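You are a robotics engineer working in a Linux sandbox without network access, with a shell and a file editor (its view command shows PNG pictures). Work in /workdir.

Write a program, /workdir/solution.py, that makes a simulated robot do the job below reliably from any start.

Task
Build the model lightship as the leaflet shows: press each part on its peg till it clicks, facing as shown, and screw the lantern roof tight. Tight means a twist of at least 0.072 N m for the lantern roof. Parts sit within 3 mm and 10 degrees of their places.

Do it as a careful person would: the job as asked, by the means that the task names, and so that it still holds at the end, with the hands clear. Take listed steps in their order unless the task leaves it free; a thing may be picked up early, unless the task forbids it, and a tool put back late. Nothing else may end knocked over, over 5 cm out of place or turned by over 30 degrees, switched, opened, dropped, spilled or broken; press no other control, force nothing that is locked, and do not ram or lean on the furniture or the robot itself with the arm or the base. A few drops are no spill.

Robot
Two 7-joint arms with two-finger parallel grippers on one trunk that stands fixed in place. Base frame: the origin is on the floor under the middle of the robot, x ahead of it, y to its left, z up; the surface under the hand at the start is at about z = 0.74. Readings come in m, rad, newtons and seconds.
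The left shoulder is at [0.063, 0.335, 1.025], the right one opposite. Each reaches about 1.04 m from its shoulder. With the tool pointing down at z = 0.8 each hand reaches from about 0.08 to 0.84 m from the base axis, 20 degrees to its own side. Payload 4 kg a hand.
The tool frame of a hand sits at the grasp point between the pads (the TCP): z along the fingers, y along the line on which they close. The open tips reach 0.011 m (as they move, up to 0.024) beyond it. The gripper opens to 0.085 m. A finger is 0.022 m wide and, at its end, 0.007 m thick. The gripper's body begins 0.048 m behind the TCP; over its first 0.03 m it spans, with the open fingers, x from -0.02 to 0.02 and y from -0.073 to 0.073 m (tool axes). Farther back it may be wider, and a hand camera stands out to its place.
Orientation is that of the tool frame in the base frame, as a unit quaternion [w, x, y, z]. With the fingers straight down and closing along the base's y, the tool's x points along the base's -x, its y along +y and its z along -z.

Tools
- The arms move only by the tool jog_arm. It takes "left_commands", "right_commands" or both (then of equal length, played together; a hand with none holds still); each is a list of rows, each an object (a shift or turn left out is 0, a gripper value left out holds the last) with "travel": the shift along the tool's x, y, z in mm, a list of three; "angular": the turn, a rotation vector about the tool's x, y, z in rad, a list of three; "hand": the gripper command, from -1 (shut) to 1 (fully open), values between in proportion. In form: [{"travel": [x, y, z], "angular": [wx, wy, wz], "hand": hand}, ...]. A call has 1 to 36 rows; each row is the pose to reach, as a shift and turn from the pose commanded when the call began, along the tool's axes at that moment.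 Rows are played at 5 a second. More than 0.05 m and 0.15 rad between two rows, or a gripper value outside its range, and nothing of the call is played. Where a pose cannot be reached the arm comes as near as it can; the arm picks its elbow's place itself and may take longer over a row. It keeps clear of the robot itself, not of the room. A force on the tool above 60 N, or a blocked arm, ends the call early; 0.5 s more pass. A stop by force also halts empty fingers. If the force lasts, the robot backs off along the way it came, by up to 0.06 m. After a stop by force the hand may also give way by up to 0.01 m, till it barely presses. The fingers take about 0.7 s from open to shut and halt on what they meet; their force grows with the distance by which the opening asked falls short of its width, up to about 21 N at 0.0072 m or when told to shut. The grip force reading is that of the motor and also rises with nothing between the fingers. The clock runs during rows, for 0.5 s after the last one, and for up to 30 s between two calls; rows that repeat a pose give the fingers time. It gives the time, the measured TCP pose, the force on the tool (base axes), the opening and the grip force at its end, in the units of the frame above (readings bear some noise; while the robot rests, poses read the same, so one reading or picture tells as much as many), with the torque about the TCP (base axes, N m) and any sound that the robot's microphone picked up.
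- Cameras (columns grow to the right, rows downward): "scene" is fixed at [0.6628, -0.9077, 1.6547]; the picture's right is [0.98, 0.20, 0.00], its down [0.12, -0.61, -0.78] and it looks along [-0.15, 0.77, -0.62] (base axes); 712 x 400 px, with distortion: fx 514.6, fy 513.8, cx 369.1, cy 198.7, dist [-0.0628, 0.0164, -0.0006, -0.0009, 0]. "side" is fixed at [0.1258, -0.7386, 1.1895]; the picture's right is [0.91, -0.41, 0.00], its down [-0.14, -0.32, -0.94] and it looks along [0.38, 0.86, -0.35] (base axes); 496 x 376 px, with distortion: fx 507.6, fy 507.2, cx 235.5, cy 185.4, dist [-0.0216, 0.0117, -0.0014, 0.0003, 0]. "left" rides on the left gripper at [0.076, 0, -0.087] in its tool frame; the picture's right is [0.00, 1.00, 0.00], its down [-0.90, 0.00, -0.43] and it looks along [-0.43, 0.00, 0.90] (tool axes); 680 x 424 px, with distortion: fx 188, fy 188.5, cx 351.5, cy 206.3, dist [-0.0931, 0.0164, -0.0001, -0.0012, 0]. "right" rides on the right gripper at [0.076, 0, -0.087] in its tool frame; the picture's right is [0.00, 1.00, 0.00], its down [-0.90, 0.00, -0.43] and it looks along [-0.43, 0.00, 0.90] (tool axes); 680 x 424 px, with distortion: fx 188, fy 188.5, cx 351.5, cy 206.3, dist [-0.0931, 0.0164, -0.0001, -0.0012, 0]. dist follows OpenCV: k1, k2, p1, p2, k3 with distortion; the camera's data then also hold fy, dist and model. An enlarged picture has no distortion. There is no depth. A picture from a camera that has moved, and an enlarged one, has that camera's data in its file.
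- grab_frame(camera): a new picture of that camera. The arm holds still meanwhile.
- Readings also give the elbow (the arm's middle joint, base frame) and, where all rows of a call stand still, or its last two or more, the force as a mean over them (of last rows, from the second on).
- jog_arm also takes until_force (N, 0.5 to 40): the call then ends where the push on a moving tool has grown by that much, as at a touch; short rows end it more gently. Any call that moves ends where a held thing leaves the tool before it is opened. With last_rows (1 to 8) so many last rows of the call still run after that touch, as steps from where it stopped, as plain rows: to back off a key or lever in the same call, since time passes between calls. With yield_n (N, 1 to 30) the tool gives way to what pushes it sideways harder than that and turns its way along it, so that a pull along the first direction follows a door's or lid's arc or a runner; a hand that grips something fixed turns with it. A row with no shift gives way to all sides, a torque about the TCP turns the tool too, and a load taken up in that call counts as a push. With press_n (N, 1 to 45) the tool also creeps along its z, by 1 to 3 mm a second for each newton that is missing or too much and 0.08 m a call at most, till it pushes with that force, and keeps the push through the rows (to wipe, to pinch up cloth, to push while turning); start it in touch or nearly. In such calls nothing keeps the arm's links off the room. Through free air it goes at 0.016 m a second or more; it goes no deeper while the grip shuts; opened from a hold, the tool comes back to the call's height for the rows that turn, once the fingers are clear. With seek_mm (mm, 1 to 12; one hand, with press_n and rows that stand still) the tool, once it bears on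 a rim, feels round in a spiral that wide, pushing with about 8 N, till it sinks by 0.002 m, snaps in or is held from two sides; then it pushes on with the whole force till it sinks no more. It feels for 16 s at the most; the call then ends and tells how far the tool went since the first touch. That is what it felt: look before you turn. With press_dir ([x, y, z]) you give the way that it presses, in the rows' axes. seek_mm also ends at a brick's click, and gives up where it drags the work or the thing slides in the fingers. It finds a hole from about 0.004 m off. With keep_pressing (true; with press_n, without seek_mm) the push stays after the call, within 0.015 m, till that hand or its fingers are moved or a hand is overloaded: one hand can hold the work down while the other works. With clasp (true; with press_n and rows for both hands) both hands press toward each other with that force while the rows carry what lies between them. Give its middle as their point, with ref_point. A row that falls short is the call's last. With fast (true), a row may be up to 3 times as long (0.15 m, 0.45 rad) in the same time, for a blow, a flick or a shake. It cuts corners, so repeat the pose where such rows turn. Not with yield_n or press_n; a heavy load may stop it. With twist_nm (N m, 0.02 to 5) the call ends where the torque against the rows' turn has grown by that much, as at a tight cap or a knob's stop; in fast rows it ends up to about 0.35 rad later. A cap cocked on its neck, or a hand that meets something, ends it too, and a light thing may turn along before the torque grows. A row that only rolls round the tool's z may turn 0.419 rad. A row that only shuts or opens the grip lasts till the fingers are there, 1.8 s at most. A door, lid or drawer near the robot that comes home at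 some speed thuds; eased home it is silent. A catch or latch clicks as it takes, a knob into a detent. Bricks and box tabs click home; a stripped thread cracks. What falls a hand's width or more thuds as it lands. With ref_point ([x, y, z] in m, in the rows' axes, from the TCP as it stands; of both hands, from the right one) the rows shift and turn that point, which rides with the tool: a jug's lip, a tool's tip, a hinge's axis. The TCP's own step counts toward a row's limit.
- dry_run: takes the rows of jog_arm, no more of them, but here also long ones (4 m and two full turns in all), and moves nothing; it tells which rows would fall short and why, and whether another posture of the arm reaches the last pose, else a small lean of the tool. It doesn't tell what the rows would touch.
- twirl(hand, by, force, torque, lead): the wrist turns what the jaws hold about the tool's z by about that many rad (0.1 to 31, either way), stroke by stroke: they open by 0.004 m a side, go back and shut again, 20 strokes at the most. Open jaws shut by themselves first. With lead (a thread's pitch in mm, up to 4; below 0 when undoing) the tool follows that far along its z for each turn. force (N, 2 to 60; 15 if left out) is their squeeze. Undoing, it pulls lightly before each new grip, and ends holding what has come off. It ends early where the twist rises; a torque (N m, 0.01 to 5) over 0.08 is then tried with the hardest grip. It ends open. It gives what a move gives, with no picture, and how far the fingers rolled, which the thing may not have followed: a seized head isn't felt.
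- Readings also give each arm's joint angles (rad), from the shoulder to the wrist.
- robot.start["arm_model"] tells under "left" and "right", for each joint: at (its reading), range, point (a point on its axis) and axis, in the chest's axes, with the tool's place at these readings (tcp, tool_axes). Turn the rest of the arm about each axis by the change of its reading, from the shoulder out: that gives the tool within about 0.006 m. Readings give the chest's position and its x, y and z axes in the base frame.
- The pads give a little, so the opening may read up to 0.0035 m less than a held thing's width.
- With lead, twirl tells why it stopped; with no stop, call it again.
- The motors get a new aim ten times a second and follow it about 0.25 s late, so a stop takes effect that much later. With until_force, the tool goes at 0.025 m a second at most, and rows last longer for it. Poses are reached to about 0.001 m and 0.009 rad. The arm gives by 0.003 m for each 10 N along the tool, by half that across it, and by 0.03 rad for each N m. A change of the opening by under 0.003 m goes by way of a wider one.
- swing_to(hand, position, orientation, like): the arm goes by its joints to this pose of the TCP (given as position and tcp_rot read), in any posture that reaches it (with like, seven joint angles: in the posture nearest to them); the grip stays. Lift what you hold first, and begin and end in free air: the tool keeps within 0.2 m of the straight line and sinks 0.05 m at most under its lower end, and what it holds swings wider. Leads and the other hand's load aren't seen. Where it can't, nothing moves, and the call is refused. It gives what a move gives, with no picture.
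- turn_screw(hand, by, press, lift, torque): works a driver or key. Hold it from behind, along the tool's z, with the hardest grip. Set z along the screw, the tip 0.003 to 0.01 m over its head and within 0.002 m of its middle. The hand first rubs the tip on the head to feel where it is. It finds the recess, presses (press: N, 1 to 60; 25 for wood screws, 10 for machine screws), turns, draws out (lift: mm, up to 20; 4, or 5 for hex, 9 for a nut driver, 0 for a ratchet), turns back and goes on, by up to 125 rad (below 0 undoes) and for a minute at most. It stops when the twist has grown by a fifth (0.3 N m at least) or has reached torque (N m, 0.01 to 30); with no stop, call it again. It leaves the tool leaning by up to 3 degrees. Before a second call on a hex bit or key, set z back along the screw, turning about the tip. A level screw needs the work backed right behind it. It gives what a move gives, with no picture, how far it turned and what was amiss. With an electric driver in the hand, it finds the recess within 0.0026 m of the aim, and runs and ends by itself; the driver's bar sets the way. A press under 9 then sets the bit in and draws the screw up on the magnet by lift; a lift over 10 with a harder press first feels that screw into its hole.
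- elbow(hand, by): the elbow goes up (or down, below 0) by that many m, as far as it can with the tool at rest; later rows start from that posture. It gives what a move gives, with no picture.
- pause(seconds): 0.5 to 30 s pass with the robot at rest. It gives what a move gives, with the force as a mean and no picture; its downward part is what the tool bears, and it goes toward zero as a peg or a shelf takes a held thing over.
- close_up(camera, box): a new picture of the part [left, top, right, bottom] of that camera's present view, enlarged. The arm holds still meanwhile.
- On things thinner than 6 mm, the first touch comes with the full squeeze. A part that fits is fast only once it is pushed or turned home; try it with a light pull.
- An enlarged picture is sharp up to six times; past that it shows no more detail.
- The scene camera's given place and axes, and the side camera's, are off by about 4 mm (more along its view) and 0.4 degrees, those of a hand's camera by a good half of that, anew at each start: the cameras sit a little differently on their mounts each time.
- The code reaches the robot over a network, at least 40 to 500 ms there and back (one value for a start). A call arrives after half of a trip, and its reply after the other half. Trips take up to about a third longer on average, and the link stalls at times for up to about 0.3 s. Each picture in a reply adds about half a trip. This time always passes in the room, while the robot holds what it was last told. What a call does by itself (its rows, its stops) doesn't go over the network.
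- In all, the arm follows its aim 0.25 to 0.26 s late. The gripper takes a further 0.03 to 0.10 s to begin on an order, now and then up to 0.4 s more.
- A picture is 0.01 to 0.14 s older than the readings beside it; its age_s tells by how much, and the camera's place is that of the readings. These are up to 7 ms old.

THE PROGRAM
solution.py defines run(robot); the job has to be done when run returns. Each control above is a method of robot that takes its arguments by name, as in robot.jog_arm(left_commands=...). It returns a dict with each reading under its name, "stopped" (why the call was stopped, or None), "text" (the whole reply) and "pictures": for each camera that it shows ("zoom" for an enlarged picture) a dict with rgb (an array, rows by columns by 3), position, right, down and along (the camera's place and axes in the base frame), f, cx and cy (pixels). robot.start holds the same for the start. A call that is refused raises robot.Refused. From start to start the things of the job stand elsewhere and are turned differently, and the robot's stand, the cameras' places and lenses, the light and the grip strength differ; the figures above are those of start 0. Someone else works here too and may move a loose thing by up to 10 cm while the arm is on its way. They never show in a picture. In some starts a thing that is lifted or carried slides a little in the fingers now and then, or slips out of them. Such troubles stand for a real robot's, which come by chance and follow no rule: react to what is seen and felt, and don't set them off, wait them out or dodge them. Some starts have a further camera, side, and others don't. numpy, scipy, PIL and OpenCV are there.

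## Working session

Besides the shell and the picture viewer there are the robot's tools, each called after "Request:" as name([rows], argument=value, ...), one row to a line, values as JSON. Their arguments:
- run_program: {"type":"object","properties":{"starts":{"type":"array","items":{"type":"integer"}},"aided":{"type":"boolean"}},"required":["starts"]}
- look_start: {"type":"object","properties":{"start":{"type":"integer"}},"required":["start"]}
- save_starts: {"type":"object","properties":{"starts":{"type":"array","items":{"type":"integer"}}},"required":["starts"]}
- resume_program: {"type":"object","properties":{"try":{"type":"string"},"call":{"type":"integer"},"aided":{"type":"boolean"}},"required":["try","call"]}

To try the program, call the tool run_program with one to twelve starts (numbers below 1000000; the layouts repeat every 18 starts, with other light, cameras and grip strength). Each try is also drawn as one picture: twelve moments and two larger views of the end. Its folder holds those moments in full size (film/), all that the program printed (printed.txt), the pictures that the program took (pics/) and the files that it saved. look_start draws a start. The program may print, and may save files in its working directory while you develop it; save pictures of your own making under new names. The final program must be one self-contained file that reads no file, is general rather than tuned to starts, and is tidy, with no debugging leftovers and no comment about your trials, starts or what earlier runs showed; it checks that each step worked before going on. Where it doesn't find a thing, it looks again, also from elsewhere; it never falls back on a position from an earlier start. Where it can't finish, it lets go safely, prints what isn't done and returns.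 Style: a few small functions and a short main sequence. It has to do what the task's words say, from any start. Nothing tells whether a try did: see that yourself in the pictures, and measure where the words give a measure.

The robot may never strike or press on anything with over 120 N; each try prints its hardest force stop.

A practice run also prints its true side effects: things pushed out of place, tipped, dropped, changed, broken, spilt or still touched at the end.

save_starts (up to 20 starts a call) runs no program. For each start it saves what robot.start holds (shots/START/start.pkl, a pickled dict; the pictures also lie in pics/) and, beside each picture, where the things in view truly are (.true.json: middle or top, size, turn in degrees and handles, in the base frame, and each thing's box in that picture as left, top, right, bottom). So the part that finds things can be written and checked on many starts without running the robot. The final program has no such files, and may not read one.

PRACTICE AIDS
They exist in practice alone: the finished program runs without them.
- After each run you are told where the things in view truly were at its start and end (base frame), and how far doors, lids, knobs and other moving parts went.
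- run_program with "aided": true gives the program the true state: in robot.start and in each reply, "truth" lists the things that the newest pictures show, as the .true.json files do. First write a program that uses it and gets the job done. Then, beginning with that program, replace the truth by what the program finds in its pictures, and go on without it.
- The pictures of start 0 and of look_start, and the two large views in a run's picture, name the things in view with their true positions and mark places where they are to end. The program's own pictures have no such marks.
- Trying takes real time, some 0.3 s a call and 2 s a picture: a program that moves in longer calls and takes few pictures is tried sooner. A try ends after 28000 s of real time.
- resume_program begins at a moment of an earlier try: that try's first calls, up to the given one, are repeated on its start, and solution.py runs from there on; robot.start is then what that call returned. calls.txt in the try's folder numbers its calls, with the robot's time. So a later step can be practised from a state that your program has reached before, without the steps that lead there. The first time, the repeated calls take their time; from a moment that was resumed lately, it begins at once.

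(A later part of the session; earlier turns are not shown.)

```bash
cd /workdir; cat src/a_geom.py src/b_models.py
```

```text
"""Build the model lightship.

The hand cameras find the ship and its parts by fitting models of their shapes to enlarged pictures. Each part is
then taken, seen together with its peg, lowered by feel and pressed till it clicks; the lantern roof is screwed tight.
After a mishap the table is looked over afresh, and a fallen part is stood up again.
"""
from contextlib import suppress
from dataclasses import dataclass, replace
from functools import lru_cache, partial
from itertools import product
from operator import attrgetter, itemgetter

import cv2
import numpy as np
from scipy.spatial import ConvexHull, cKDTree
from scipy.spatial.transform import Rotation

MM = 0.001
TABLE = 0.74


# ---------------------------------------------------------------- poses

def pose(position=(0, 0, 0), turn=(0, 0, 0)):
    """A 4x4 pose from a position and a rotation vector or matrix."""
    T = np.eye(4)
    T[:3, :3] = turn if np.ndim(turn) == 2 else Rotation.from_rotvec(turn).as_matrix()
    T[:3, 3] = position
    return T


def upright(position, yaw=0.0):
    return pose(position, (0, 0, yaw))


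def apply(T, points):
    return np.asarray(points) @ T[:3, :3].T + T[:3, 3]


def inverse(T):
    return pose(-T[:3, :3].T @ T[:3, 3], T[:3, :3].T)


def rotvec(T):
    return Rotation.from_matrix(T[:3, :3]).as_rotvec()


def yaw_of(T):
    return np.arctan2(T[1, 0], T[0, 0])


def lean_of(T):
    return np.arccos(np.clip(T[2, 2], -1, 1))


def wrap(angle, period=2 * np.pi):
    return (angle + period / 2) % period - period / 2


def nudged(T, step):
    """T shifted by step[:3] and turned about its own origin by step[3:] (base axes)."""
    return pose(T[:3, 3] + step[:3], pose(turn=step[3:])[:3, :3] @ T[:3, :3])


# ---------------------------------------------------------------- shapes (sizes in mm)

def lathe(colour, *profile, at=(0, 0, 0), axis="z", sides=32):
    """A convex solid of revolution from (radius, height) pairs."""
    a = np.arange(sides) * 2 * np.pi / sides
    points = np.vstack([np.c_[r * np.cos(a), r * np.sin(a), np.full(sides, h)] for r, h in profile])
    return colour, np.roll(points, {"z": 0, "x": 1, "y": 2}[axis], axis=1) + at


def circle(radius, z):
    """A mere line: the rim of a hole, a band or a rail."""
    return lathe("line", (radius, z), (radius, z + 0.01))


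def block(colour, length, width, low, high, at=(0, 0), corner=0.0, bevel=0.0):
    """A box with rounded upright corners and a bevelled top."""
    a = np.concatenate([np.linspace(0, np.pi / 2, 5) + k * np.pi / 2 for k in range(4)])
    signs = np.repeat([[1, 1], [-1, 1], [-1, -1], [1, -1]], 5, axis=0)
    rings = [np.c_[signs * (np.array([length, width]) / 2 - corner - inset) + corner * np.c_[np.cos(a), np.sin(a)] + at,
                   np.full(20, z)] for inset, z in ((0, low), (0, high - bevel), (bevel, high))]
    return colour, np.vstack(rings)


def slab(colour, *layers):
    """A convex solid through (half outline, height) layers, mirrored about its long axis."""
    return colour, np.array([(x, side * y, z) for outline, z in layers for x, y in outline for side in (1, -1)], float)


def shifted(solids, offset):
    return [(colour, points + offset) for colour, points in solids]


def thinned(rows, most):
    return rows if len(rows) <= most else rows[np.linspace(0, len(rows) - 1, most).astype(int)]


class Shape:
    """Coloured convex solids, with points on their edges and faces to compare with pictures."""

    def __init__(self, *solids):
        hulls = [ConvexHull(points * MM) for _, points in solids]
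        painted = [(colour, self.skin_points(hull)) for hull, (colour, _) in zip(hulls, solids) if colour != "line"]
        self.solids = solids
        self.colours = sorted({colour for colour, _ in solids})
        self.edges = np.vstack([self.edge_points(hull) for hull in hulls])
        self.skin = np.vstack([np.c_[skin, np.full(len(skin), self.colours.index(colour))]
                               [(colour != "glass") | (np.abs(skin[:, 5]) < 0.5)] for colour, skin in painted])
        self.cloud = np.vstack([self.skin[:, :3], self.edges[::3, :3]])
        self.opaque = [(np.unique(hull.equations.round(7), axis=0), hull.min_bound, hull.max_bound)
                       for hull, (colour, _) in zip(hulls, solids) if colour not in ("glass", "line")]
        corners = np.vstack([hull.points for hull in hulls])
        self.corners = corners[ConvexHull(corners).vertices]
        self.low, self.high = corners.min(0), corners.max(0)
        self.middle, self.radius = (self.low + self.high) / 2, np.linalg.norm(self.high - self.low) / 2
        self.spread = np.linalg.norm(corners[:, :2], axis=1).max()
        self.centre = np.average([self.centroid(hull) for hull in hulls], 0, [hull.volume for hull in hulls])
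        self.grain = max(2 * MM, min(self.spread / 9, np.min(self.high - self.low) / 5))

    @staticmethod
    def centroid(hull):
        inside = hull.points.mean(0)
        faces = hull.points[hull.simplices] - inside
        return inside + np.average(faces.sum(1) / 4, 0, np.abs(np.linalg.det(faces)))

    @staticmethod
    def edge_points(hull):
        """Rows of point, direction, the normals of the two faces that meet there, and a lot number."""
        face, corner = np.nonzero(hull.neighbors > np.arange(len(hull.neighbors))[:, None])
        normals = np.c_[hull.equations[face, :3], hull.equations[hull.neighbors[face, corner], :3]]
        a, b = (hull.points[hull.simplices[face, (corner + k) % 3]] for k in (1, 2))
        length = np.linalg.norm(b - a, axis=1)
        counts = np.ceil(length / MM).astype(int) * (np.sum(normals[:, :3] * normals[:, 3:], axis=1) < 0.9999)
        i = np.repeat(np.arange(len(counts)), counts)
        share = (np.arange(len(i)) - (counts.cumsum() - counts)[i] + 0.5) / counts[i]
        lots = np.arange(len(i)) * 0.618 % 1 * MM * counts[i] / length[i]
        return np.c_[a[i] + (b - a)[i] * share[:, None], (b - a)[i] / length[i, None], normals[i], lots]

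    @staticmethod
    def skin_points(hull):
        """Rows of point and normal, spread evenly over the faces."""
        corners = hull.points[hull.simplices]
        areas = np.linalg.norm(np.cross(corners[:, 1] - corners[:, 0], corners[:, 2] - corners[:, 0]), axis=1).cumsum()
        count = int(np.clip(areas[-1] / 2 / (2 * MM) ** 2, 8, 6000))
        faces = np.searchsorted(areas, (np.arange(count) + 0.5) / count * areas[-1])
        shares = np.random.default_rng(0).dirichlet([1, 1, 1], count)
        return np.c_[np.einsum("nk,nkj->nj", shares, corners[faces]), hull.equations[faces, :3]]

    def hides(self, points, eye, grow=-0.2 * MM):
        """Which points lie in or behind this shape as seen from the eye (all in its own frame)."""
        hidden = np.zeros(len(points), bool)
        sight = eye - points + 1e-9
        for planes, low, high in self.opaque:
            ends = (low - MM - points) / sight, (high + MM - points) / sight
            near = np.flatnonzero(~hidden & (np.maximum(np.minimum(*ends).max(1), 0) < np.maximum(*ends).min(1)))
            rate = sight[near] @ planes[:, :3].T + 1e-12
            way = (grow - points[near] @ planes[:, :3].T - planes[:, 3]) / rate
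            hidden[near] = np.where(rate < 0, way, 0).max(1).clip(0) < np.where(rate > 0, way, 1).min(1).clip(None, 1)
        return hidden

    def gap(self, points):
        """How near the points (in its own frame) come to this shape; below zero inside it."""
        gaps = [(points @ planes[:, :3].T + planes[:, 3]).max(1).min(initial=1.0) for planes, _, _ in self.opaque]
        return min(gaps, default=1.0)

    def outline(self, eye):
        """Points and directions on the outline and the sharp edges that face the eye."""
        e = self.edges
        sight = eye - e[:, :3]
        front = [np.einsum("ij,ij->i", sight, e[:, k:k + 3]) > 0 for k in (6, 9)]
        sharp = np.einsum("ij,ij->i", e[:, 6:9], e[:, 9:12]) < 0.6
        e = e[(front[0] != front[1]) | (front[0] & sharp)]
        sight = eye - e[:, :3]
        return e[np.linalg.norm(np.cross(sight, e[:, 3:6]), axis=1) > e[:, 12] * np.linalg.norm(sight, axis=1), :6]

    def faces(self, eye):
        """Skin points that face the eye, about evenly spread in its picture."""
        sight = eye - self.skin[:, :3]
        facing = np.einsum("ij,ij->i", sight, self.skin[:, 3:6]) / np.linalg.norm(sight, axis=1)
        return self.skin[facing > 0.1 + 0.8 * (np.arange(len(facing)) * 0.618 % 1)]


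# ---------------------------------------------------------------- the kit and the gripper (sizes in mm)

def round_peg(radius, low, high, x, y=0):
    return lathe("grey", (radius, low), (radius, high - 1), (radius - 0.7, high), at=(x, y, 0), sides=16)


def flat_peg(length, width, low, high, x, y=0):
    return block("grey", length, width, low, high, at=(x, y), bevel=0.7)


def cowl(colour, *profile):
    return lathe(colour, *profile, axis="x", at=(0, 0, 25.55))


SHEER = np.c_[[-188.7, -183.7, -170.6, -150, -110, -50, 20, 70, 110, 145, 172, 189],
              [6.05, 17, 29.1, 37.1, 41.5, 42.9, 43, 39.9, 32.8, 23.2, 11.5, 2]]
DECK = np.c_[[-186.7, -182, -169.5, -149.5, -109.9, -50, 19.9, 69.8, 109.6, 144.3, 171.1, 187],
             [5.6, 15.8, 27.4, 35.1, 39.5, 40.9, 41, 37.9, 30.8, 21.3, 9.7, 0.9]]
HULL = Shape(
    block("black", 420.3, 134.4, 0, 10.5, corner=24.6, bevel=1.5), block("sea", 412.7, 126.3, 10, 13.8, corner=22),
    slab("red", (SHEER * [0.94, 0.84], 11), (SHEER, 49.9)), slab("wood", (DECK, 48), (DECK, 50)),
    round_peg(2.93, 50, 61.7, -168.7), round_peg(2.93, 50, 61.7, 111.2), round_peg(5.5, 50, 60.8, 24.5),
    round_peg(2.8, 13.8, 21.2, 170.7, -44.6), flat_peg(30, 9.8, 50, 57.8, -56), flat_peg(4.6, 9.3, 50, 56.7, 146.8),
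    *[flat_peg(13.4, 4, 50, 55.3, -128.6, side * 19.9) for side in (1, -1)],
    *[flat_peg(4.4, 4.4, 50, 57.2, 71.8, side * 20.2) for side in (1, -1)])
DECKS = (13.8, 50, 72)
LEAFLET = Shape(slab("white", ([(0, 210), (196, 210)], 0), ([(0, 210)], 3), ([(150, 210), (154, 210)], 265)))
RACK = Shape(block("wood", 90, 26, 0, 6))
BOAT = np.array([(end * x, y) for end in (1, -1) for x, y in ((22.4, 1.3), (19.1, 4.2), (12.3, 6.6), (4.5, 7.8))])


@dataclass(frozen=True, eq=False)
class Kind:
    """A kind of part: its shape, the turn after which it looks alike (0 if round), and how to hold it.

    A grip is the direction in which the fingers close, the width there and its middle along the part's x.
    The finger tips go as low as the first of the heights that is free. A fallen part is a kind of its own,
    whose top leans over toward its x; turned back by the lean, it drops onto its foot or at least its side.
    A propped one lies with one end on something.
    """
    name: str
    shape: Shape
    period: float
    grips: tuple
    heights: tuple
    lean: float = 0.0
    propped: bool = False


WINDLASS = Kind("windlass", Shape(
    block("black", 16, 24, 0, 10.4, corner=3),
    lathe("black", (5, -2.6), (6, -1.6), (6, 1.6), (5, 2.6), axis="y", at=(0, 0, 14.1)),
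    lathe("black", (3.1, -11), (3.1, 11), axis="y", at=(0, 0, 14.1)),
    *[lathe("black", (1.2, end * 5.6), (5, end * 12), axis="y", at=(0, 0, 14.1)) for end in (1, -1)]),
    np.pi, ((0, 16, 0), (90, 24, 0)), (3,))
DECKHOUSE = Kind("deckhouse", Shape(
    block("white", 84, 40, 0, 21, corner=3), block("sage", 83.6, 39.6, 20, 22, corner=3),
    flat_peg(4.4, 4.4, 21, 28.3, -30), round_peg(3.75, 21, 29.7, -4), flat_peg(8, 10.5, 21, 29.3, 26)),
    2 * np.pi, ((90, 40, 0),), (4,))
VENTILATOR = Kind("ventilator", Shape(
    lathe("white", (6.5, 0), (6.5, 21.7)), cowl("white", (3, -6.45), (5.45, -3), (6.2, 1.4), (5.2, 6.1)),
    cowl("white", (4.4, -4.3), (8, 7.1))),
    2 * np.pi, ((0, 13.6, 0.3), (90, 13, -8)), (11,))
LIFEBOAT = Kind("lifeboat", Shape(
    slab("orange", (BOAT * [0.76, 0.8], 0), (BOAT, 12.5), (BOAT * [0.82, 0.3], 15)), block("brown", 14, 4.2, -0.05, 1)),
    np.pi, ((90, 15.6, 0),), (3,))
HORN = Kind("fog horn", Shape(
    lathe("blue", (6.5, 0), (6.5, 21.2)), cowl("blue", (3, 6.5), (5.5, 3), (6, -6.1), (5, -11)),
    cowl("blue", (3.1, -0.2), (8.9, -12))),
    2 * np.pi, ((0, 18.5, -2.75), (90, 13, 6.5)), (11,))
FUNNEL = Kind("funnel", Shape(
    lathe("yellow", (9.5, 0), (9.5, 33.5)), lathe("black", (9.5, 33.5), (9.5, 41.2)),
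    lathe("tan", (9.5, 41.2), (9.5, 41.8)), lathe("black", (7.7, 41), (7.7, 42.2))),
    0, ((0, 19, 0),), (16, 24))
WHEELHOUSE = Kind("wheelhouse", Shape(
    block("brown", 23, 31, 0, 21, corner=2), block("white", 26, 34, 20, 22, corner=1)),
    np.pi, ((90, 34, 0), (0, 26, 0)), (4,))
TOWER = Kind("light tower", Shape(
    lathe("red", (15.3, 0), (10.3, 69)), lathe("white", (13.35, 28), (11.97, 47)),
    lathe("grey", (4.85, 68), (4.85, 76)), lathe("grey", (1.95, 75), (1.95, 107))),
    0, ((0, 24.5, 0),), (40, 52))
GALLERY = Kind("railed gallery", Shape(
    lathe("black", (23, 0), (23, 3.8)), lathe("black", (10, 3), (10, 6.5)), circle(5.6, 6.5), circle(23, 11.2)),
    0, ((0, 46, 0),), (2,))
LENS = Kind("beacon lens", Shape(
    lathe("yellow", (6, 0), (7.9, 4), (7.9, 15), (6, 19)), lathe("black", (2.3, 18), (2.3, 19.1))),
    0, ((0, 15.6, 0),), (9,))
SLEEVE = Kind("lantern sleeve", Shape(
    lathe("glass", (12.7, 0), (12.7, 26)), circle(12.7, 0), circle(12.7, 24)),
    0, ((0, 25, 0),), (14,))
ROOF = Kind("lantern roof", Shape(
    lathe("red", (14.8, 0), (14.8, 9.1), (4, 19.2)), lathe("red", (4, 18), (2.9, 24))),
    0, ((0, 29.6, 0),), (2,))
BUOY = Kind("buoy", Shape(
    lathe("green", (9, 0), (9, 10.7), (3, 27.6)), lathe("green", (2.9, 26), (2.9, 31.7))),
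    0, ((0, 18, 0),), (3,))
MAST = Kind("mast", Shape(
    lathe("tan", (7, 0), (7, 17.6)), lathe("tan", (3.2, 17), (1.85, 107.7)), lathe("white", (6, 77.6), (6, 83.7))),
    0, ((0, 12, 0),), (66,))

# The leaflet's steps: a part and where its foot ends in the hull's frame. All parts face the bow.
STEPS = [
    (WINDLASS, (146.8, 0, 50)), (DECKHOUSE, (-56, 0, 50)),
    (VENTILATOR, (71.8, 20.2, 50)), (VENTILATOR, (71.8, -20.2, 50)),
    (LIFEBOAT, (-128.6, 19.9, 50)), (LIFEBOAT, (-128.6, -19.9, 50)),
    (HORN, (-86, 0, 72)), (FUNNEL, (-60, 0, 72)), (WHEELHOUSE, (-30, 0, 72)), (TOWER, (24.5, 0, 50)),
    (GALLERY, (24.5, 0, 120)), (LENS, (24.5, 0, 126.8)), (SLEEVE, (24.5, 0, 124)), (ROOF, (24.5, 0, 150)),
    (BUOY, (170.7, -44.6, 13.8)), (MAST, (-168.7, 0, 50)), (MAST, (111.2, 0, 50))]
SLIDING = (GALLERY, LENS, SLEEVE)
# The deckhouse and its parts are pressed from above: the fingers' opening, and the x and height of the spot.
CROWNS = {HORN: (0, 3, 31), FUNNEL: (0, 0, 42), WHEELHOUSE: (0, 0, 22), DECKHOUSE: (28, -4, 22)}
PLAINEST_FIRST = (DECKHOUSE, MAST, GALLERY, WHEELHOUSE, LIFEBOAT, ROOF, TOWER, LENS, FUNNEL, BUOY, HORN, VENTILATOR,
                  WINDLASS, SLEEVE)


def alike(kind, T):
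    """The poses in which the part stands just as it does at T."""
    return [T @ pose(turn=(0, 0, yaw)) for yaw in np.arange(0, 6.28, kind.period or np.pi / 12)]


def steadiness(shape, way=(1, 0, 0)):
    """How far the shape can be tipped, that way or back, before it falls over."""
    feet = (shape.corners[shape.corners[:, 2] < 0.3 * MM] - shape.centre) @ way
    return np.arctan2(min(feet.max(), -feet.min()), shape.centre[2])


def laid(kind, turn, lean, propped=False):
    """The kind of a part that is turned so and laid on the table."""
    lowest = ((kind.shape.corners - kind.shape.centre) @ turn[2]).min()
    rest = pose(([0, 0, -lowest] - turn @ kind.shape.centre) / MM, turn)
    shape = Shape(*[(colour, apply(rest, points)) for colour, points in kind.shape.solids])
    x, y = shape.skin[:, :2].T / MM
    grips = [(90, np.ptp(y[np.abs(x - at) < 7]), at) for at in sorted(np.arange(x.min(), x.max(), 2.5), key=abs)]
    heights = (1.5, *np.arange(4, shape.high[2] / MM - 8, 6))
    period = kind.period if turn[2, 2] < -0.99 else np.pi if kind in (LENS, SLEEVE) else 2 * np.pi
    return Kind(kind.name, shape, period, tuple(grip for grip in grips if grip[1] > 10), heights, lean, propped)


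def flat_ways(kind):
    """A kind for each side, other than its foot, on which the part can lie still."""
    planes = ConvexHull(kind.shape.corners - kind.shape.centre).equations
    known = [(0, 0, 1), (0, 0, -1 if kind in (LENS, SLEEVE) else 1)]
    for plane in planes[np.argsort(-planes[:, 3])]:
        up = -plane[:3]
        if (planes @ [*(plane[3] * up), 1]).max() < 1e-6 and np.max(known @ up) < 0.975:
            known += [apply(T, up) for T in alike(kind, np.eye(4))]
            across = np.cross(up, [0, 0, 1]) + [1e-4, 0, 0]
            across /= np.linalg.norm(across)
            turn = np.array([np.cross(across, up), across, up])
            lean = lean_of(turn) - max(steadiness(kind.shape, np.cross(across, [0, 0, 1])) - 0.4, 0)
            way = laid(kind, turn, lean if lean < 1.75 else 1.83 if kind in (GALLERY, DECKHOUSE) else 1.2)
            if steadiness(way.shape) > 0.15:
                yield way


@lru_cache(maxsize=None)
def fallen(kind):
    """The ways in which the part can lie: flat or, if it is long, with either end propped up."""
    ways = list(flat_ways(kind))
    for way, sign in [(kind, 1), *product(ways, (1, -1))]:
        length = way.shape.high[0] - way.shape.low[0]
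        if length > 40 * MM:
            tilt = sign * np.arcsin(18 * MM / length)
            ways.append(laid(way, pose(turn=(0, tilt, 0))[:3, :3], way.lean + tilt, propped=True))
    return ways


def tip_of(opening):
    """How far the finger tips reach beyond the TCP at this opening."""
    return np.sqrt(0.0571 ** 2 - (opening / 2 - 0.0049) ** 2) - 0.032


@lru_cache(maxsize=None)
def fingers(opening_mm):
    """The fingers with their links, in the tool's frame."""
    w, tip = opening_mm / 2, tip_of(opening_mm * MM) / MM
    pad = (w, tip), (w + 8, tip), (w + 8, tip - 38), (w, tip - 38)
    knuckle = (w + 5, tip - 17), (w + 14, tip - 24), (w + 32, tip - 47), (w + 32, tip - 57), (w + 2, tip - 50)
    links = (w + 2, tip - 42), (w + 14, tip - 40), (w + 32, tip - 50), (70, -90), (25, -90), (7, -77)
    return Shape(*[("black", np.array([(x, side * y, z) for x in (half, -half) for y, z in outline]))
                   for half, outline in ((11, pad), (13.5, knuckle), (19.5, links)) for side in (1, -1)])


PAD = [(side * (6 + 4.9 * np.cos(a)), 6 + 4.9 * np.sin(a)) for side in (1, -1) for a in np.linspace(0, np.pi / 2, 7)]
PAD += [(10.9, -26.4), (-10.9, -26.4)]
OPEN_PADS = Shape(*[("black", np.array([(x, side * y, z) for x, z in PAD for y in ys]))
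                    for side in (1, -1) for ys in ((42.6, 44.1), (42.6, 49.25))])
WRIST = Shape(block("black", 62, 76, -150, -63, corner=15), lathe("white", (47, -360), (47, -125), sides=12),
              block("black", 38, 34, -125, -80, at=(82, 0)), block("black", 125, 40, -135, -108, at=(2, 0)),
              block("black", 30, 40, -135, -82, at=(-47, 0)), block("white", 60, 96, -170, -128, at=(56, 0)))
```

```bash
cd /workdir; cat src/c_fit.py src/d_hand.py
```

```text
# ---------------------------------------------------------------- fitting shapes to pictures

# A colour is a stretch of log(red / green), log(yellow / blue) and a range of log brightness.
COLOURS = {
    "black": ((-0.06, 0), (0.02, 0.03), 0, 4.3), "grey": ((0, -0.02), (0.04, 0.12), 4.0, 5.3),
    "white": ((-0.06, 0.02), (0.05, 0.13), 4.3, 6), "brown": ((0, 0), (0.35, 0.6), 0, 4.4),
    "red": ((0.45, 0.3), (1.3, 0.85), 0, 5), "orange": ((0.38, 0.65), (0.69, 1.4), 3.5, 5.2),
    "yellow": ((0.13, 0.58), (0.2, 1.5), 3.3, 5.4), "green": ((-0.42, 0.21), (-1.05, 0.09), 0, 4.5),
    "blue": ((-0.3, -0.42), (-0.6, -0.8), 0, 4.8), "sea": ((-0.12, -0.1), (-0.62, -0.5), 4.0, 5.1),
    "sage": ((-0.2, 0.05), (-0.28, 0.04), 4.0, 5), "tan": ((0.17, 0.52), (0.28, 0.76), 3.4, 4.9),
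    "wood": ((0.12, 0.3), (0.22, 0.52), 4.3, 5.4), "mat": ((-0.26, 0.02), (-0.42, -0.03), 3.7, 4.9),
    "glass": ((-0.14, -0.05), (0.08, 0.22), 3.8, 5.1), "slate": ((-0.11, -0.15), (-0.15, -0.2), 3.9, 4.7)}


class View:
    """An enlarged (undistorted) picture and the pose of the camera that took it."""

    def __init__(self, picture, mount=np.eye(4), cast=(0, 0, 0)):
        u, _, vt = np.linalg.svd(np.array([picture["right"], picture["down"], picture["along"]], float).T)
        self.given = pose(picture["position"], u @ vt)
        self.camera = self.given @ mount
        self.f, self.centre = picture["f"], np.array([picture["cx"], picture["cy"]])
        self.rgb = np.asarray(picture["rgb"])
        self.size = np.array(self.rgb.shape[1::-1])
        smooth = cv2.GaussianBlur(self.rgb.astype(np.float32), (0, 0), 0.9)
        self.tone = cv2.transform(np.sqrt(smooth / 255), np.array([[1 / 3] * 3, [1, -1, 0], [0.4, 0.4, -0.8]]))
        self.chroma = cv2.transform(np.log(smooth + 10), np.array([[1, -1, 0], [0.5, 0.5, -1], [1 / 3] * 3]))
        self.chroma -= np.float32(cast)
        self.layers = {}

    @property
    def eye(self):
        return self.camera[:3, 3]

    def pixels(self, points):
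        q = apply(inverse(self.camera), points)
        return q[..., :2] / np.maximum(q[..., 2:], 1e-4) * self.f + self.centre

    def scale(self, point):
        """Pixels to a metre at that point."""
        return self.f / max(apply(inverse(self.camera), point)[2], 0.01)

    def shows(self, pixels, margin=2):
        return ((pixels > margin) & (pixels < self.size - 1 - margin)).all(-1)

    def coloured(self, colour):
        """How like that colour each pixel is, from 0 to 1."""
        a, b, dark, bright = map(np.float32, COLOURS[colour])
        red, yellow, light = cv2.split(self.chroma)
        red, yellow, (dr, dy) = red - a[0], yellow - a[1], b - a
        share = ((red * dr + yellow * dy) / (dr ** 2 + dy ** 2)).clip(0, 1)
        off = (red - share * dr) ** 2 + (yellow - share * dy) ** 2 + (0.4 * (light - light.clip(dark, bright))) ** 2
        return 1 / (1 + (off / 0.1 ** 2) ** 2)

    def layer(self, name, shrink):
        """A colour's map, or that of the edges' directions (as doubled angles), at a smaller size."""
        if (name, shrink) not in self.layers:
            image = self.tone if name == "edges" else self.coloured(name)
            image = cv2.resize(image, None, fx=1 / shrink, fy=1 / shrink, interpolation=cv2.INTER_AREA)
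            if name == "edges":
                x, y = (cv2.Sobel(image, -1, *order, scale=1 / 8) for order in ((1, 0), (0, 1)))
                xx, yy, xy = (x * x).sum(2), (y * y).sum(2), (x * y).sum(2)
                image = cv2.GaussianBlur(np.dstack([xx - yy, 2 * xy]) / (xx + yy + 0.018 ** 2)[..., None], (0, 0), 0.6)
            self.layers[name, shrink] = image
        return self.layers[name, shrink]

    def probe(self, name, points, shifts, grain):
        """That layer at each of the points under each of the shifts."""
        shrink = 2 ** (round(2 * np.log2(max(grain * self.scale(points[0]), 1))) / 2)
        x, y, z = (np.add.outer(a, b, dtype=np.float32) for a, b in zip(
            apply(inverse(self.camera), points).T, self.camera[:3, :3].T @ shifts.T))
        u, v = (c / z * float(self.f / shrink) + float((m + 0.5) / shrink - 0.5) for c, m in zip((x, y), self.centre))
        return cv2.remap(self.layer(name, shrink), u, v, cv2.INTER_LINEAR)


def sample(image, pixels):
    pixels = pixels.astype(np.float32)
    return cv2.remap(image, pixels[..., 0], pixels[..., 1], cv2.INTER_LINEAR, borderMode=cv2.BORDER_REPLICATE)


def in_sight(view, shape, T, rows, covers, most):
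    """Those of the rows (which begin with a point of the shape) that the view shows."""
    rows = thinned(rows[view.shows(view.pixels(apply(T, rows[:, :3])))], 3 * most)
    for cover, place, grow in [(shape, T, -0.15 * MM)] + [(cover, place, 0.5 * MM) for cover, place in covers]:
        rows = rows[~cover.hides(apply(inverse(place) @ T, rows[:, :3]), apply(inverse(place), view.eye), grow)]
    return thinned(rows, most)


def seen_edges(view, shape, T, covers=(), most=500):
    return in_sight(view, shape, T, shape.outline(apply(inverse(T), view.eye)), covers, most)


def drawn(view, edges, T):
    """Those edge points in the base frame, as pixels, and their normals in the picture."""
    points = apply(T, edges[:, :3])
    pixels = view.pixels(points)
    ahead = view.pixels(apply(T, edges[:, :3] + MM * edges[:, 3:])) - pixels
    return points, pixels, ahead[:, ::-1] * [1, -1] / np.linalg.norm(ahead, axis=1, keepdims=True)


def edge_offsets(view, pixels, normals, reach):
    """How far along each normal the picture's nearest clear edge lies, and how clear it is (0 to 1)."""
    steps = np.arange(-np.ceil(reach) - 2, np.ceil(reach) + 3)
    along = normals[:, None, ::-1] * [1, -1]
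    lines = pixels[:, None] + steps[:, None] * normals[:, None]
    tone = sum(sample(view.tone, lines + k * along) for k in (-1.2, 0, 1.2)) / 3
    slope = np.linalg.norm(tone[:, 2:] - tone[:, :-2], axis=2) / 2
    before, here, after = slope[:, :-2], slope[:, 1:-1], slope[:, 2:]
    merit = here / (here + 0.03) * (here >= np.maximum(before, after)) * np.exp(-(steps[2:-2] / reach) ** 2)
    best = np.arange(len(pixels)), merit.argmax(1)
    bend = np.minimum(before[best] - 2 * here[best] + after[best], -1e-9)
    offsets = steps[2:-2][best[1]] + np.clip((before[best] - after[best]) / (2 * bend), -0.5, 0.5)
    return offsets, (merit[best] > 0) * here[best] ** 2 / (here[best] ** 2 + 0.008 ** 2)


def evidence(view, edges, T, reach):
    """Normal equations for the shift and turn that would lay the edges on the picture's, and each edge's weight."""
    if not len(edges):
        return np.zeros((6, 6)), np.zeros(6), np.zeros(0)
    points, pixels, normals = drawn(view, edges, T)
    scale = view.scale(points.mean(0))
    reach = max(reach * scale, 2.0)
    offsets, clear = edge_offsets(view, pixels, normals, reach)
    weights = clear / (1 + (offsets / (0.45 * reach)) ** 2) ** 2
    q = apply(inverse(view.camera), points)
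    pushes = np.c_[normals, -np.sum(normals * q[:, :2] / q[:, 2:], axis=1)] * view.f / q[:, 2:] @ view.camera[:3, :3].T
    J = np.c_[pushes, np.cross(points - T[:3, 3], pushes)]
    noise = max(0.4 * MM * scale, 1.0)
    return J.T * weights @ J / noise ** 2, J.T @ (weights * offsets) / noise ** 2, weights


def difference(T, start):
    return np.r_[T[:3, 3] - start[:3, 3], rotvec(T @ inverse(start))]


def leeway(shift, turn, axes=np.eye(3)):
    """How firmly a pose is known, from its likely shifts (mm) and turns (rad) along those axes."""
    both = np.kron(np.eye(2), axes)
    return both @ np.diag(np.r_[np.multiply(shift, MM), turn] ** -2.0) @ both.T


def standing(turn=0.5):
    return leeway((10, 10, 0.02), (1e-4, 1e-4, turn))


def fit(views, shape, T, firmness, covers=(), reach=1.5 * MM):
    """Move a shape onto the edges in the views."""
    start = T
    for spans in np.geomspace(reach, 0.25 * MM, 9).reshape(3, 3):
        seen = [seen_edges(view, shape, T, covers) for view in views]
        for span in spans:
            H, g = firmness, firmness @ difference(start, T)
            for view, edges in zip(views, seen):
                more = evidence(view, edges, T, span)
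                H, g = H + more[0], g + more[1]
            T = nudged(T, np.linalg.solve(H, g))
    return T


# ---------------------------------------------------------------- searching pictures for shapes

def edge_match(views, shape, T, shifts, grain, covers):
    """How well the pictures' edges follow the shape's under each shift; edges that all run one way count less."""
    total, count = np.zeros(len(shifts)), 0
    for view in views:
        points, _, normals = drawn(view, seen_edges(view, shape, T, covers, 120), T)
        if len(points):
            a, b = np.float32(normals).T
            doubled, seen = np.c_[a * a - b * b, 2 * a * b], view.probe("edges", points, shifts, grain)
            agreement = (seen @ doubled[:, :, None]).sum(0)
            total += agreement[:, 0] - 0.6 * np.linalg.norm(seen.sum(0) - agreement * doubled.mean(0), axis=1)
            count += len(points)
    return total.clip(0) / max(count, 30)


def colour_match(views, shape, T, shifts, grain, covers):
    """How much of the shape has its own colour in the pictures under each shift."""
    total, count = np.full(len(shifts), 0.8), 2
    for view in views:
        faces = in_sight(view, shape, T, shape.faces(apply(inverse(T), view.eye)), covers, 60)
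        for index in np.unique(faces[:, 6]):
            points = apply(T, faces[faces[:, 6] == index, :3])
            total += view.probe(shape.colours[int(index)], points, shifts, grain).sum(0)
        count += len(faces)
    return total / count


def match(views, shape, T, shifts, grain, covers=(), least_colour=0.0):
    colours = colour_match(views, shape, T, shifts, grain, covers)
    edges = edge_match(views, shape, T, shifts, grain, covers) if colours.max() > least_colour else 0
    return colours * (0.1 + edges)


def lattice(*reaches, step):
    """Points a step apart that reach that far each way along x, y and z."""
    axes = [np.arange(-(reach // step), reach // step + 1) * step for reach in (*reaches, 0)[:3]]
    return np.stack(np.meshgrid(*axes), -1).reshape(-1, 3)


def sweep(views, shape, T, reach, turn, covers=(), axes=np.eye(3)):
    """The best match within that reach along the axes and that turn about the upright, from coarse to fine."""
    step = max(reach) / 12
    while True:
        step = max(step, 0.5 * MM)
        shifts = lattice(*reach, step=step) @ axes.T
        count = min(int(np.ceil(turn * shape.spread / (2 * step))), 12)
        poses = [nudged(T, np.r_[0, 0, 0, 0, 0, yaw]) for yaw in np.linspace(-turn, turn, 2 * count + 1)]
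        scores = np.array([match(views, shape, turned, shifts, 0.7 * step, covers) for turned in poses])
        i, k = np.unravel_index(scores.argmax(), scores.shape)
        T = nudged(poses[i], np.r_[shifts[k], 0, 0, 0])
        if step == 0.5 * MM:
            return T
        reach, turn, step = np.minimum(reach, 2.1 * step), turn / max(count, 2), step / 2.5


def likeness(views, shape, T, covers=()):
    """How well the pictures bear the shape out at that pose."""
    return match(views, shape, T, np.zeros((1, 3)), 0.6 * MM, covers)[0]


def facing_views(views, point):
    """The three views that show the point nearest to their middle."""
    offsets = np.array([np.abs(view.pixels(point) / view.size - 0.5).max() for view in views])
    return [views[i] for i in np.argsort(offsets)[:3] if offsets[i] < 0.46]


def polish(views, shape, T, reach, turn, covers):
    """The best pose near a rough one, after how well the shape shows there and stands out from its ground."""
    views = facing_views(views, apply(T, shape.middle))
    T = fit(views, shape, sweep(views, shape, T, (reach, reach), turn, covers), standing(turn + 1e-4), covers, MM)
    around = 2.2 * shape.spread * np.array([upright((0, 0, 0), a)[:3, 0] for a in np.arange(8) * np.pi / 4])
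    return likeness(views, shape, T, covers) * (1 - colour_match(views, shape, T, around, 2 * MM, covers).mean()), T


def search(views, shape, stances, middle, reach, possible, covers=(), most=5):
    """The likeliest poses of the shape at the possible spots round that middle, each with its likeness.

    Stances are its ways to stand, as poses over the base frame's origin.
    """
    step = shape.grain
    tile, rows = lattice(16.5 * step, 16.5 * step, step=step), []
    for centre in middle + lattice(*np.add(reach, 16 * step), step=33 * step):
        shifts = tile[possible(centre + tile)]
        seen = facing_views(views, centre + apply(stances[0], shape.middle))[:2]
        for i, stance in enumerate(stances if seen and len(shifts) else ()):
            scores = match(seen, shape, pose(centre) @ stance, shifts, 0.7 * step, covers, least_colour=0.3)
            if i == 0 and scores.max() < (0.03 if shape.spread < 0.05 else 0.01):
                break
            rows += [(scores[k], i, *(centre + shifts[k])) for k in np.argsort(-scores)[:40]]
    rows, found = np.array(sorted(rows, reverse=True)).reshape(-1, 5), []
    while len(rows) and len(found) < most:
        here, guesses = np.linalg.norm(rows[:, 2:] - rows[0, 2:], axis=1) < 0.8 * shape.spread + 5 * MM, []
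        for T in (pose(spot) @ stances[int(i)] for _, i, *spot in rows[here]):
            if len(guesses) < 3 and all(np.linalg.norm(difference(T, guess)[3:]) > 0.6 for guess in guesses):
                guesses.append(T)
        turn = 0.3 * (len(stances) > 1)
        found.append(max((polish(views, shape, T, 3 * step, turn, covers) for T in guesses), key=itemgetter(0)))
        rows = rows[~here]
    return sorted(found, key=itemgetter(0), reverse=True)


# ---------------------------------------------------------------- moving a hand

UPPER_ARM, FOREARM, WRIST_TO_TCP, FULL_OPENING = 0.421, 0.314, 0.309, 0.085
CAMERA = pose([0.0758, 0, -0.0868], [-0.3488, -0.3488, 1.5427])
TUCK = [0.2, 0, 0.4, 0, -0.3, 0, 0.2]  # a change of the joints that swivels the elbow to the right


class Mishap(Exception):
    """Something did not go as planned, and calls for a fresh look and another go."""


def pointing(heading, tilt=0.0):
    """The tool pointing down with its camera toward the heading, the fingers tilted that way."""
    return Rotation.from_euler("ZXY", [heading, np.pi, tilt]).as_matrix()


def raised(T, by):
    return pose(T[:3, 3] + [0, 0, by], T[:3, :3])


class Hand:
    """One arm with its gripper, its camera and the part that it holds."""

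    def __init__(self, robot, side):
        self.robot, self.side, self.sign = robot, side, 1 if side == "left" else -1
        self.shoulder = np.array(robot.start["chest position"]) + robot.start["arm_model"][side]["point"][1]
        self.home, self.other_home = (pose([0.36, 0.36 * s - 0.02, 1.08], pointing(0)) for s in (self.sign, -self.sign))
        self.lens, self.mount, self.cast, self.bias = robot.start["pictures"][side], None, None, np.zeros(6)
        self.part, self.held, self.grasp, self.heard = None, None, None, ""
        self.note(robot.start)

    def note(self, reply):
        """Take in the readings of a reply; returns why the call was stopped, or None."""
        w, x, y, z = reply[self.side + "_tcp_rot"]
        self.reading = pose(reply[self.side + "_position"], Rotation.from_quat([x, y, z, w]).as_matrix())
        self.opening, self.reply = reply[self.side + "_opening"], reply
        self.heard += str(reply.get("heard") or "")
        if self.part:
            self.part.pose = self.tool @ self.held
            if self.opening < 2 * MM:
                raise Mishap(f"the {self.part.kind.name} slipped out of the fingers")
        return reply["stopped"]

    @property
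    def tool(self):
        return nudged(self.reading, self.bias)

    def hold(self, part, T):
        """Take note that the hand holds this part, at that pose."""
        self.part, part.pose, self.held = part, T, inverse(self.tool) @ T
        self.grasp.tool = inverse(self.held)

    def fingers(self):
        return fingers(round(self.opening / MM)), self.tool

    def bearing(self, tool):
        """The direction from the shoulder to the wrist, and the wrist's offset from the shoulder."""
        arm = apply(tool, [0, 0, -WRIST_TO_TCP]) - self.shoulder
        return np.arctan2(arm[1], arm[0]), arm

    def forearm(self, tool):
        """The forearm's axes in this pose, with the elbow up."""
        bearing, arm = self.bearing(tool)
        span = np.linalg.norm(arm)
        bend = np.arccos(np.clip((FOREARM ** 2 + span ** 2 - UPPER_ARM ** 2) / (2 * FOREARM * span), -1, 1))
        return Rotation.from_euler("ZY", [bearing, bend - np.arcsin(arm[2] / span)]).as_matrix()

    def strain(self, tool):
        """How near the arm is to a limit, or to the other arm at its home, in this pose: 1 and more is too much."""
        x, y, z = (self.forearm(tool).T @ tool[:3, :3]).T
        arm, other = self.bearing(tool)[1], (self.other_home[:3, 3] - self.shoulder)[:2]
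        apart = min(np.linalg.norm(other - arm[:2] * min(1, other @ arm[:2] / (arm[:2] @ arm[:2]))),
                    np.linalg.norm((self.other_home - tool)[:2, 3]))
        flex, twist, roll = np.arccos(z[0]), np.arctan2(z[1], -z[2]), np.arctan2(y[0], x[0])
        return max(abs(np.linalg.norm(arm) - 0.495) / 0.232, abs(flex - 1.05) / 0.92, abs(twist) / 1.3,
                   abs(roll) / 2.75, 0.23 / (apart + MM), 0.2 / max(arm[0] + self.shoulder[0], MM))

    def swing(self, tool, like):
        """Go to the pose by the joints, in the posture nearest to those angles, if the arm can."""
        x, y, z, w = Rotation.from_matrix(tool[:3, :3]).as_quat().tolist()
        with suppress(self.robot.Refused):
            self.note(self.robot.swing_to(
                hand=self.side, position=tool[:3, 3].tolist(), orientation=[w, x, y, z], like=like))

    def unfold(self):
        """Swing home, into the posture with the elbow up; an elbow that stands far out is raised first."""
        if self.sign * (self.reply[self.side + "_elbow"][1] - self.shoulder[1]) > 0.1:
            self.note(self.robot.elbow(hand=self.side, by=0.2))
        self.swing(self.home, [0.15 + 0.05 * self.sign, 0.2, 0.1 + 0.1 * self.sign, 1.6, 0, 1.35, 0])

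    def mind_elbow(self, ahead, wall):
        """Tuck the elbow in if it would near the wall on the left in that pose; raise it if it has swung aside."""
        top, top_ahead = (apply(T, [0, 0, -WRIST_TO_TCP]) - FOREARM * self.forearm(T)[:, 0] for T in (self.tool, ahead))
        aside, spare = self.reply[self.side + "_elbow"] - top, wall - 0.115 - top_ahead[1]
        if aside[1] > spare:
            self.swing(self.reading, np.add(self.reply[self.side + "_joint angles"], TUCK).tolist())
            trace("tuck", hand=self, aside=aside, top=top)  #D
        elif np.linalg.norm(aside) > 0.11 and spare > 0:
            self.note(self.robot.elbow(hand=self.side, by=0.2))

    def between(self, a, b, step=45 * MM):
        """Poses along the straight way from a to b; the wrist rolls the way round that it can."""
        ends = []
        for T in (a, b):
            axis = np.cross([0, 0, -1], T[:3, 2])
            lean = axis / np.sinc(np.arccos(np.clip(-T[2, 2], -1, 1)) / np.pi)
            bearing = self.bearing(T)[0]
            ends.append(np.r_[T[:3, 3], lean, bearing + wrap(yaw_of(pose(turn=-lean) @ T) - bearing)])
        change = ends[1] - ends[0]
        count = int(max(np.linalg.norm(change[:3]) / step, np.linalg.norm(change[3:]) / 0.12)) + 1
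        return [pose(p[:3], p[3:6]) @ pose(turn=pointing(p[6])) for p in np.linspace(*ends, count + 1)[1:]]

    def through(self, stops, step=45 * MM):
        """Poses along the way from the first of the stops through the others."""
        return [stops[0], *(T for a, b in zip(stops, stops[1:]) for T in self.between(a, b, step))]

    def play(self, poses, opening=None, **options):
        """Go through the poses, a row each; returns why the arm stopped early, or None."""
        grip = {} if opening is None else {"hand": float(np.clip(2 * opening / FULL_OPENING - 1, -1, 1))}
        for first in range(0, len(poses), 21):
            steps = [inverse(self.tool) @ T for T in poses[first:first + 21]]
            rows = [{"travel": (T[:3, 3] / MM).tolist(), "angular": rotvec(T).tolist(), **grip} for T in steps]
            if self.note(self.robot.jog_arm(**{self.side + "_commands": rows}, **options)):
                return self.reply["stopped"]
            if np.linalg.norm((self.tool - poses[first + len(rows) - 1])[:3, 3]) > 15 * MM:
                return "it fell short"
        return None

    def move(self, *targets, opening=None, step=45 * MM, **options):
        poses = []
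        for a, b in zip((self.tool, *targets), targets):
            poses += self.between(a, b, step) + [b]
        return self.play(poses, opening, **options)

    def settle(self, target, point=(0, 0, 0), within=0.4 * MM):
        """Edge toward the target until that point of the tool stands over its place."""
        for _ in range(3):
            error = apply(target, point) - apply(self.tool, point)
            if np.linalg.norm(error[:2]) < within:
                break
            self.play([pose(0.45 * error) @ self.tool])

    def grip(self, opening):
        self.play([self.tool], opening)

    def shoot(self, box):
        return self.robot.close_up(camera=self.side, box=box)["pictures"]["zoom"]

    def look(self, points):
        """An enlarged picture that takes in the points, with the arm at rest."""
        self.note(self.robot.pause(seconds=0.5))
        lens = self.lens
        q = apply(inverse(self.tool @ CAMERA @ self.mount), points)
        q = (q[:, :2] / q[:, 2:].clip(0.02)).clip(-1.6, 1.6)
        r2 = (q ** 2).sum(1, keepdims=True)
        pixels = q * (1 + lens["dist"][0] * r2 + lens["dist"][1] * r2 ** 2) * lens["f"] + [lens["cx"], lens["cy"]]
        size = np.array(lens["rgb"].shape[1::-1])
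        half = size * np.clip((np.ptp(pixels, axis=0) / size).max(), 1 / 6, 0.9) / 2
        middle = ((pixels.min(0) + pixels.max(0)) / 2).clip(half, size - 1 - half)
        view = View(self.shoot(np.r_[middle - half, middle + half].round().astype(int).tolist()), self.mount, self.cast)
        self.bias = difference(view.given @ inverse(CAMERA), self.reading)
        self.note(self.reply | {"heard": None})
        return view

    def calibrate(self, of_table, of_fingers):
        """Learn the camera's colour cast from the green mat, and how it sits on its mount from the open fingers."""
        chroma = np.vstack([View(picture).chroma[::4, ::4].reshape(-1, 3) for picture in of_table])
        green = chroma[(chroma[:, 0] < -0.2) & (chroma[:, 1] - chroma[:, 0] > 0.2), :2]
        self.cast = (*(np.median(green, 0) - [-0.345, -0.005]), 0) if len(green) > 3000 else (0, 0, 0)
        views = [View(picture) for picture in of_fingers]
        for view in views:
            view.camera = CAMERA
        shifts = lattice(9 * MM, 9 * MM, 9 * MM, step=MM)
        T = pose(shifts[edge_match(views, OPEN_PADS, np.eye(4), shifts, 0.7 * MM, ()).argmax()])
        T = fit(views, OPEN_PADS, T, leeway((3, 3, 3), (0.003,) * 3), reach=MM)
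        self.mount = inverse(T @ CAMERA) @ CAMERA
```

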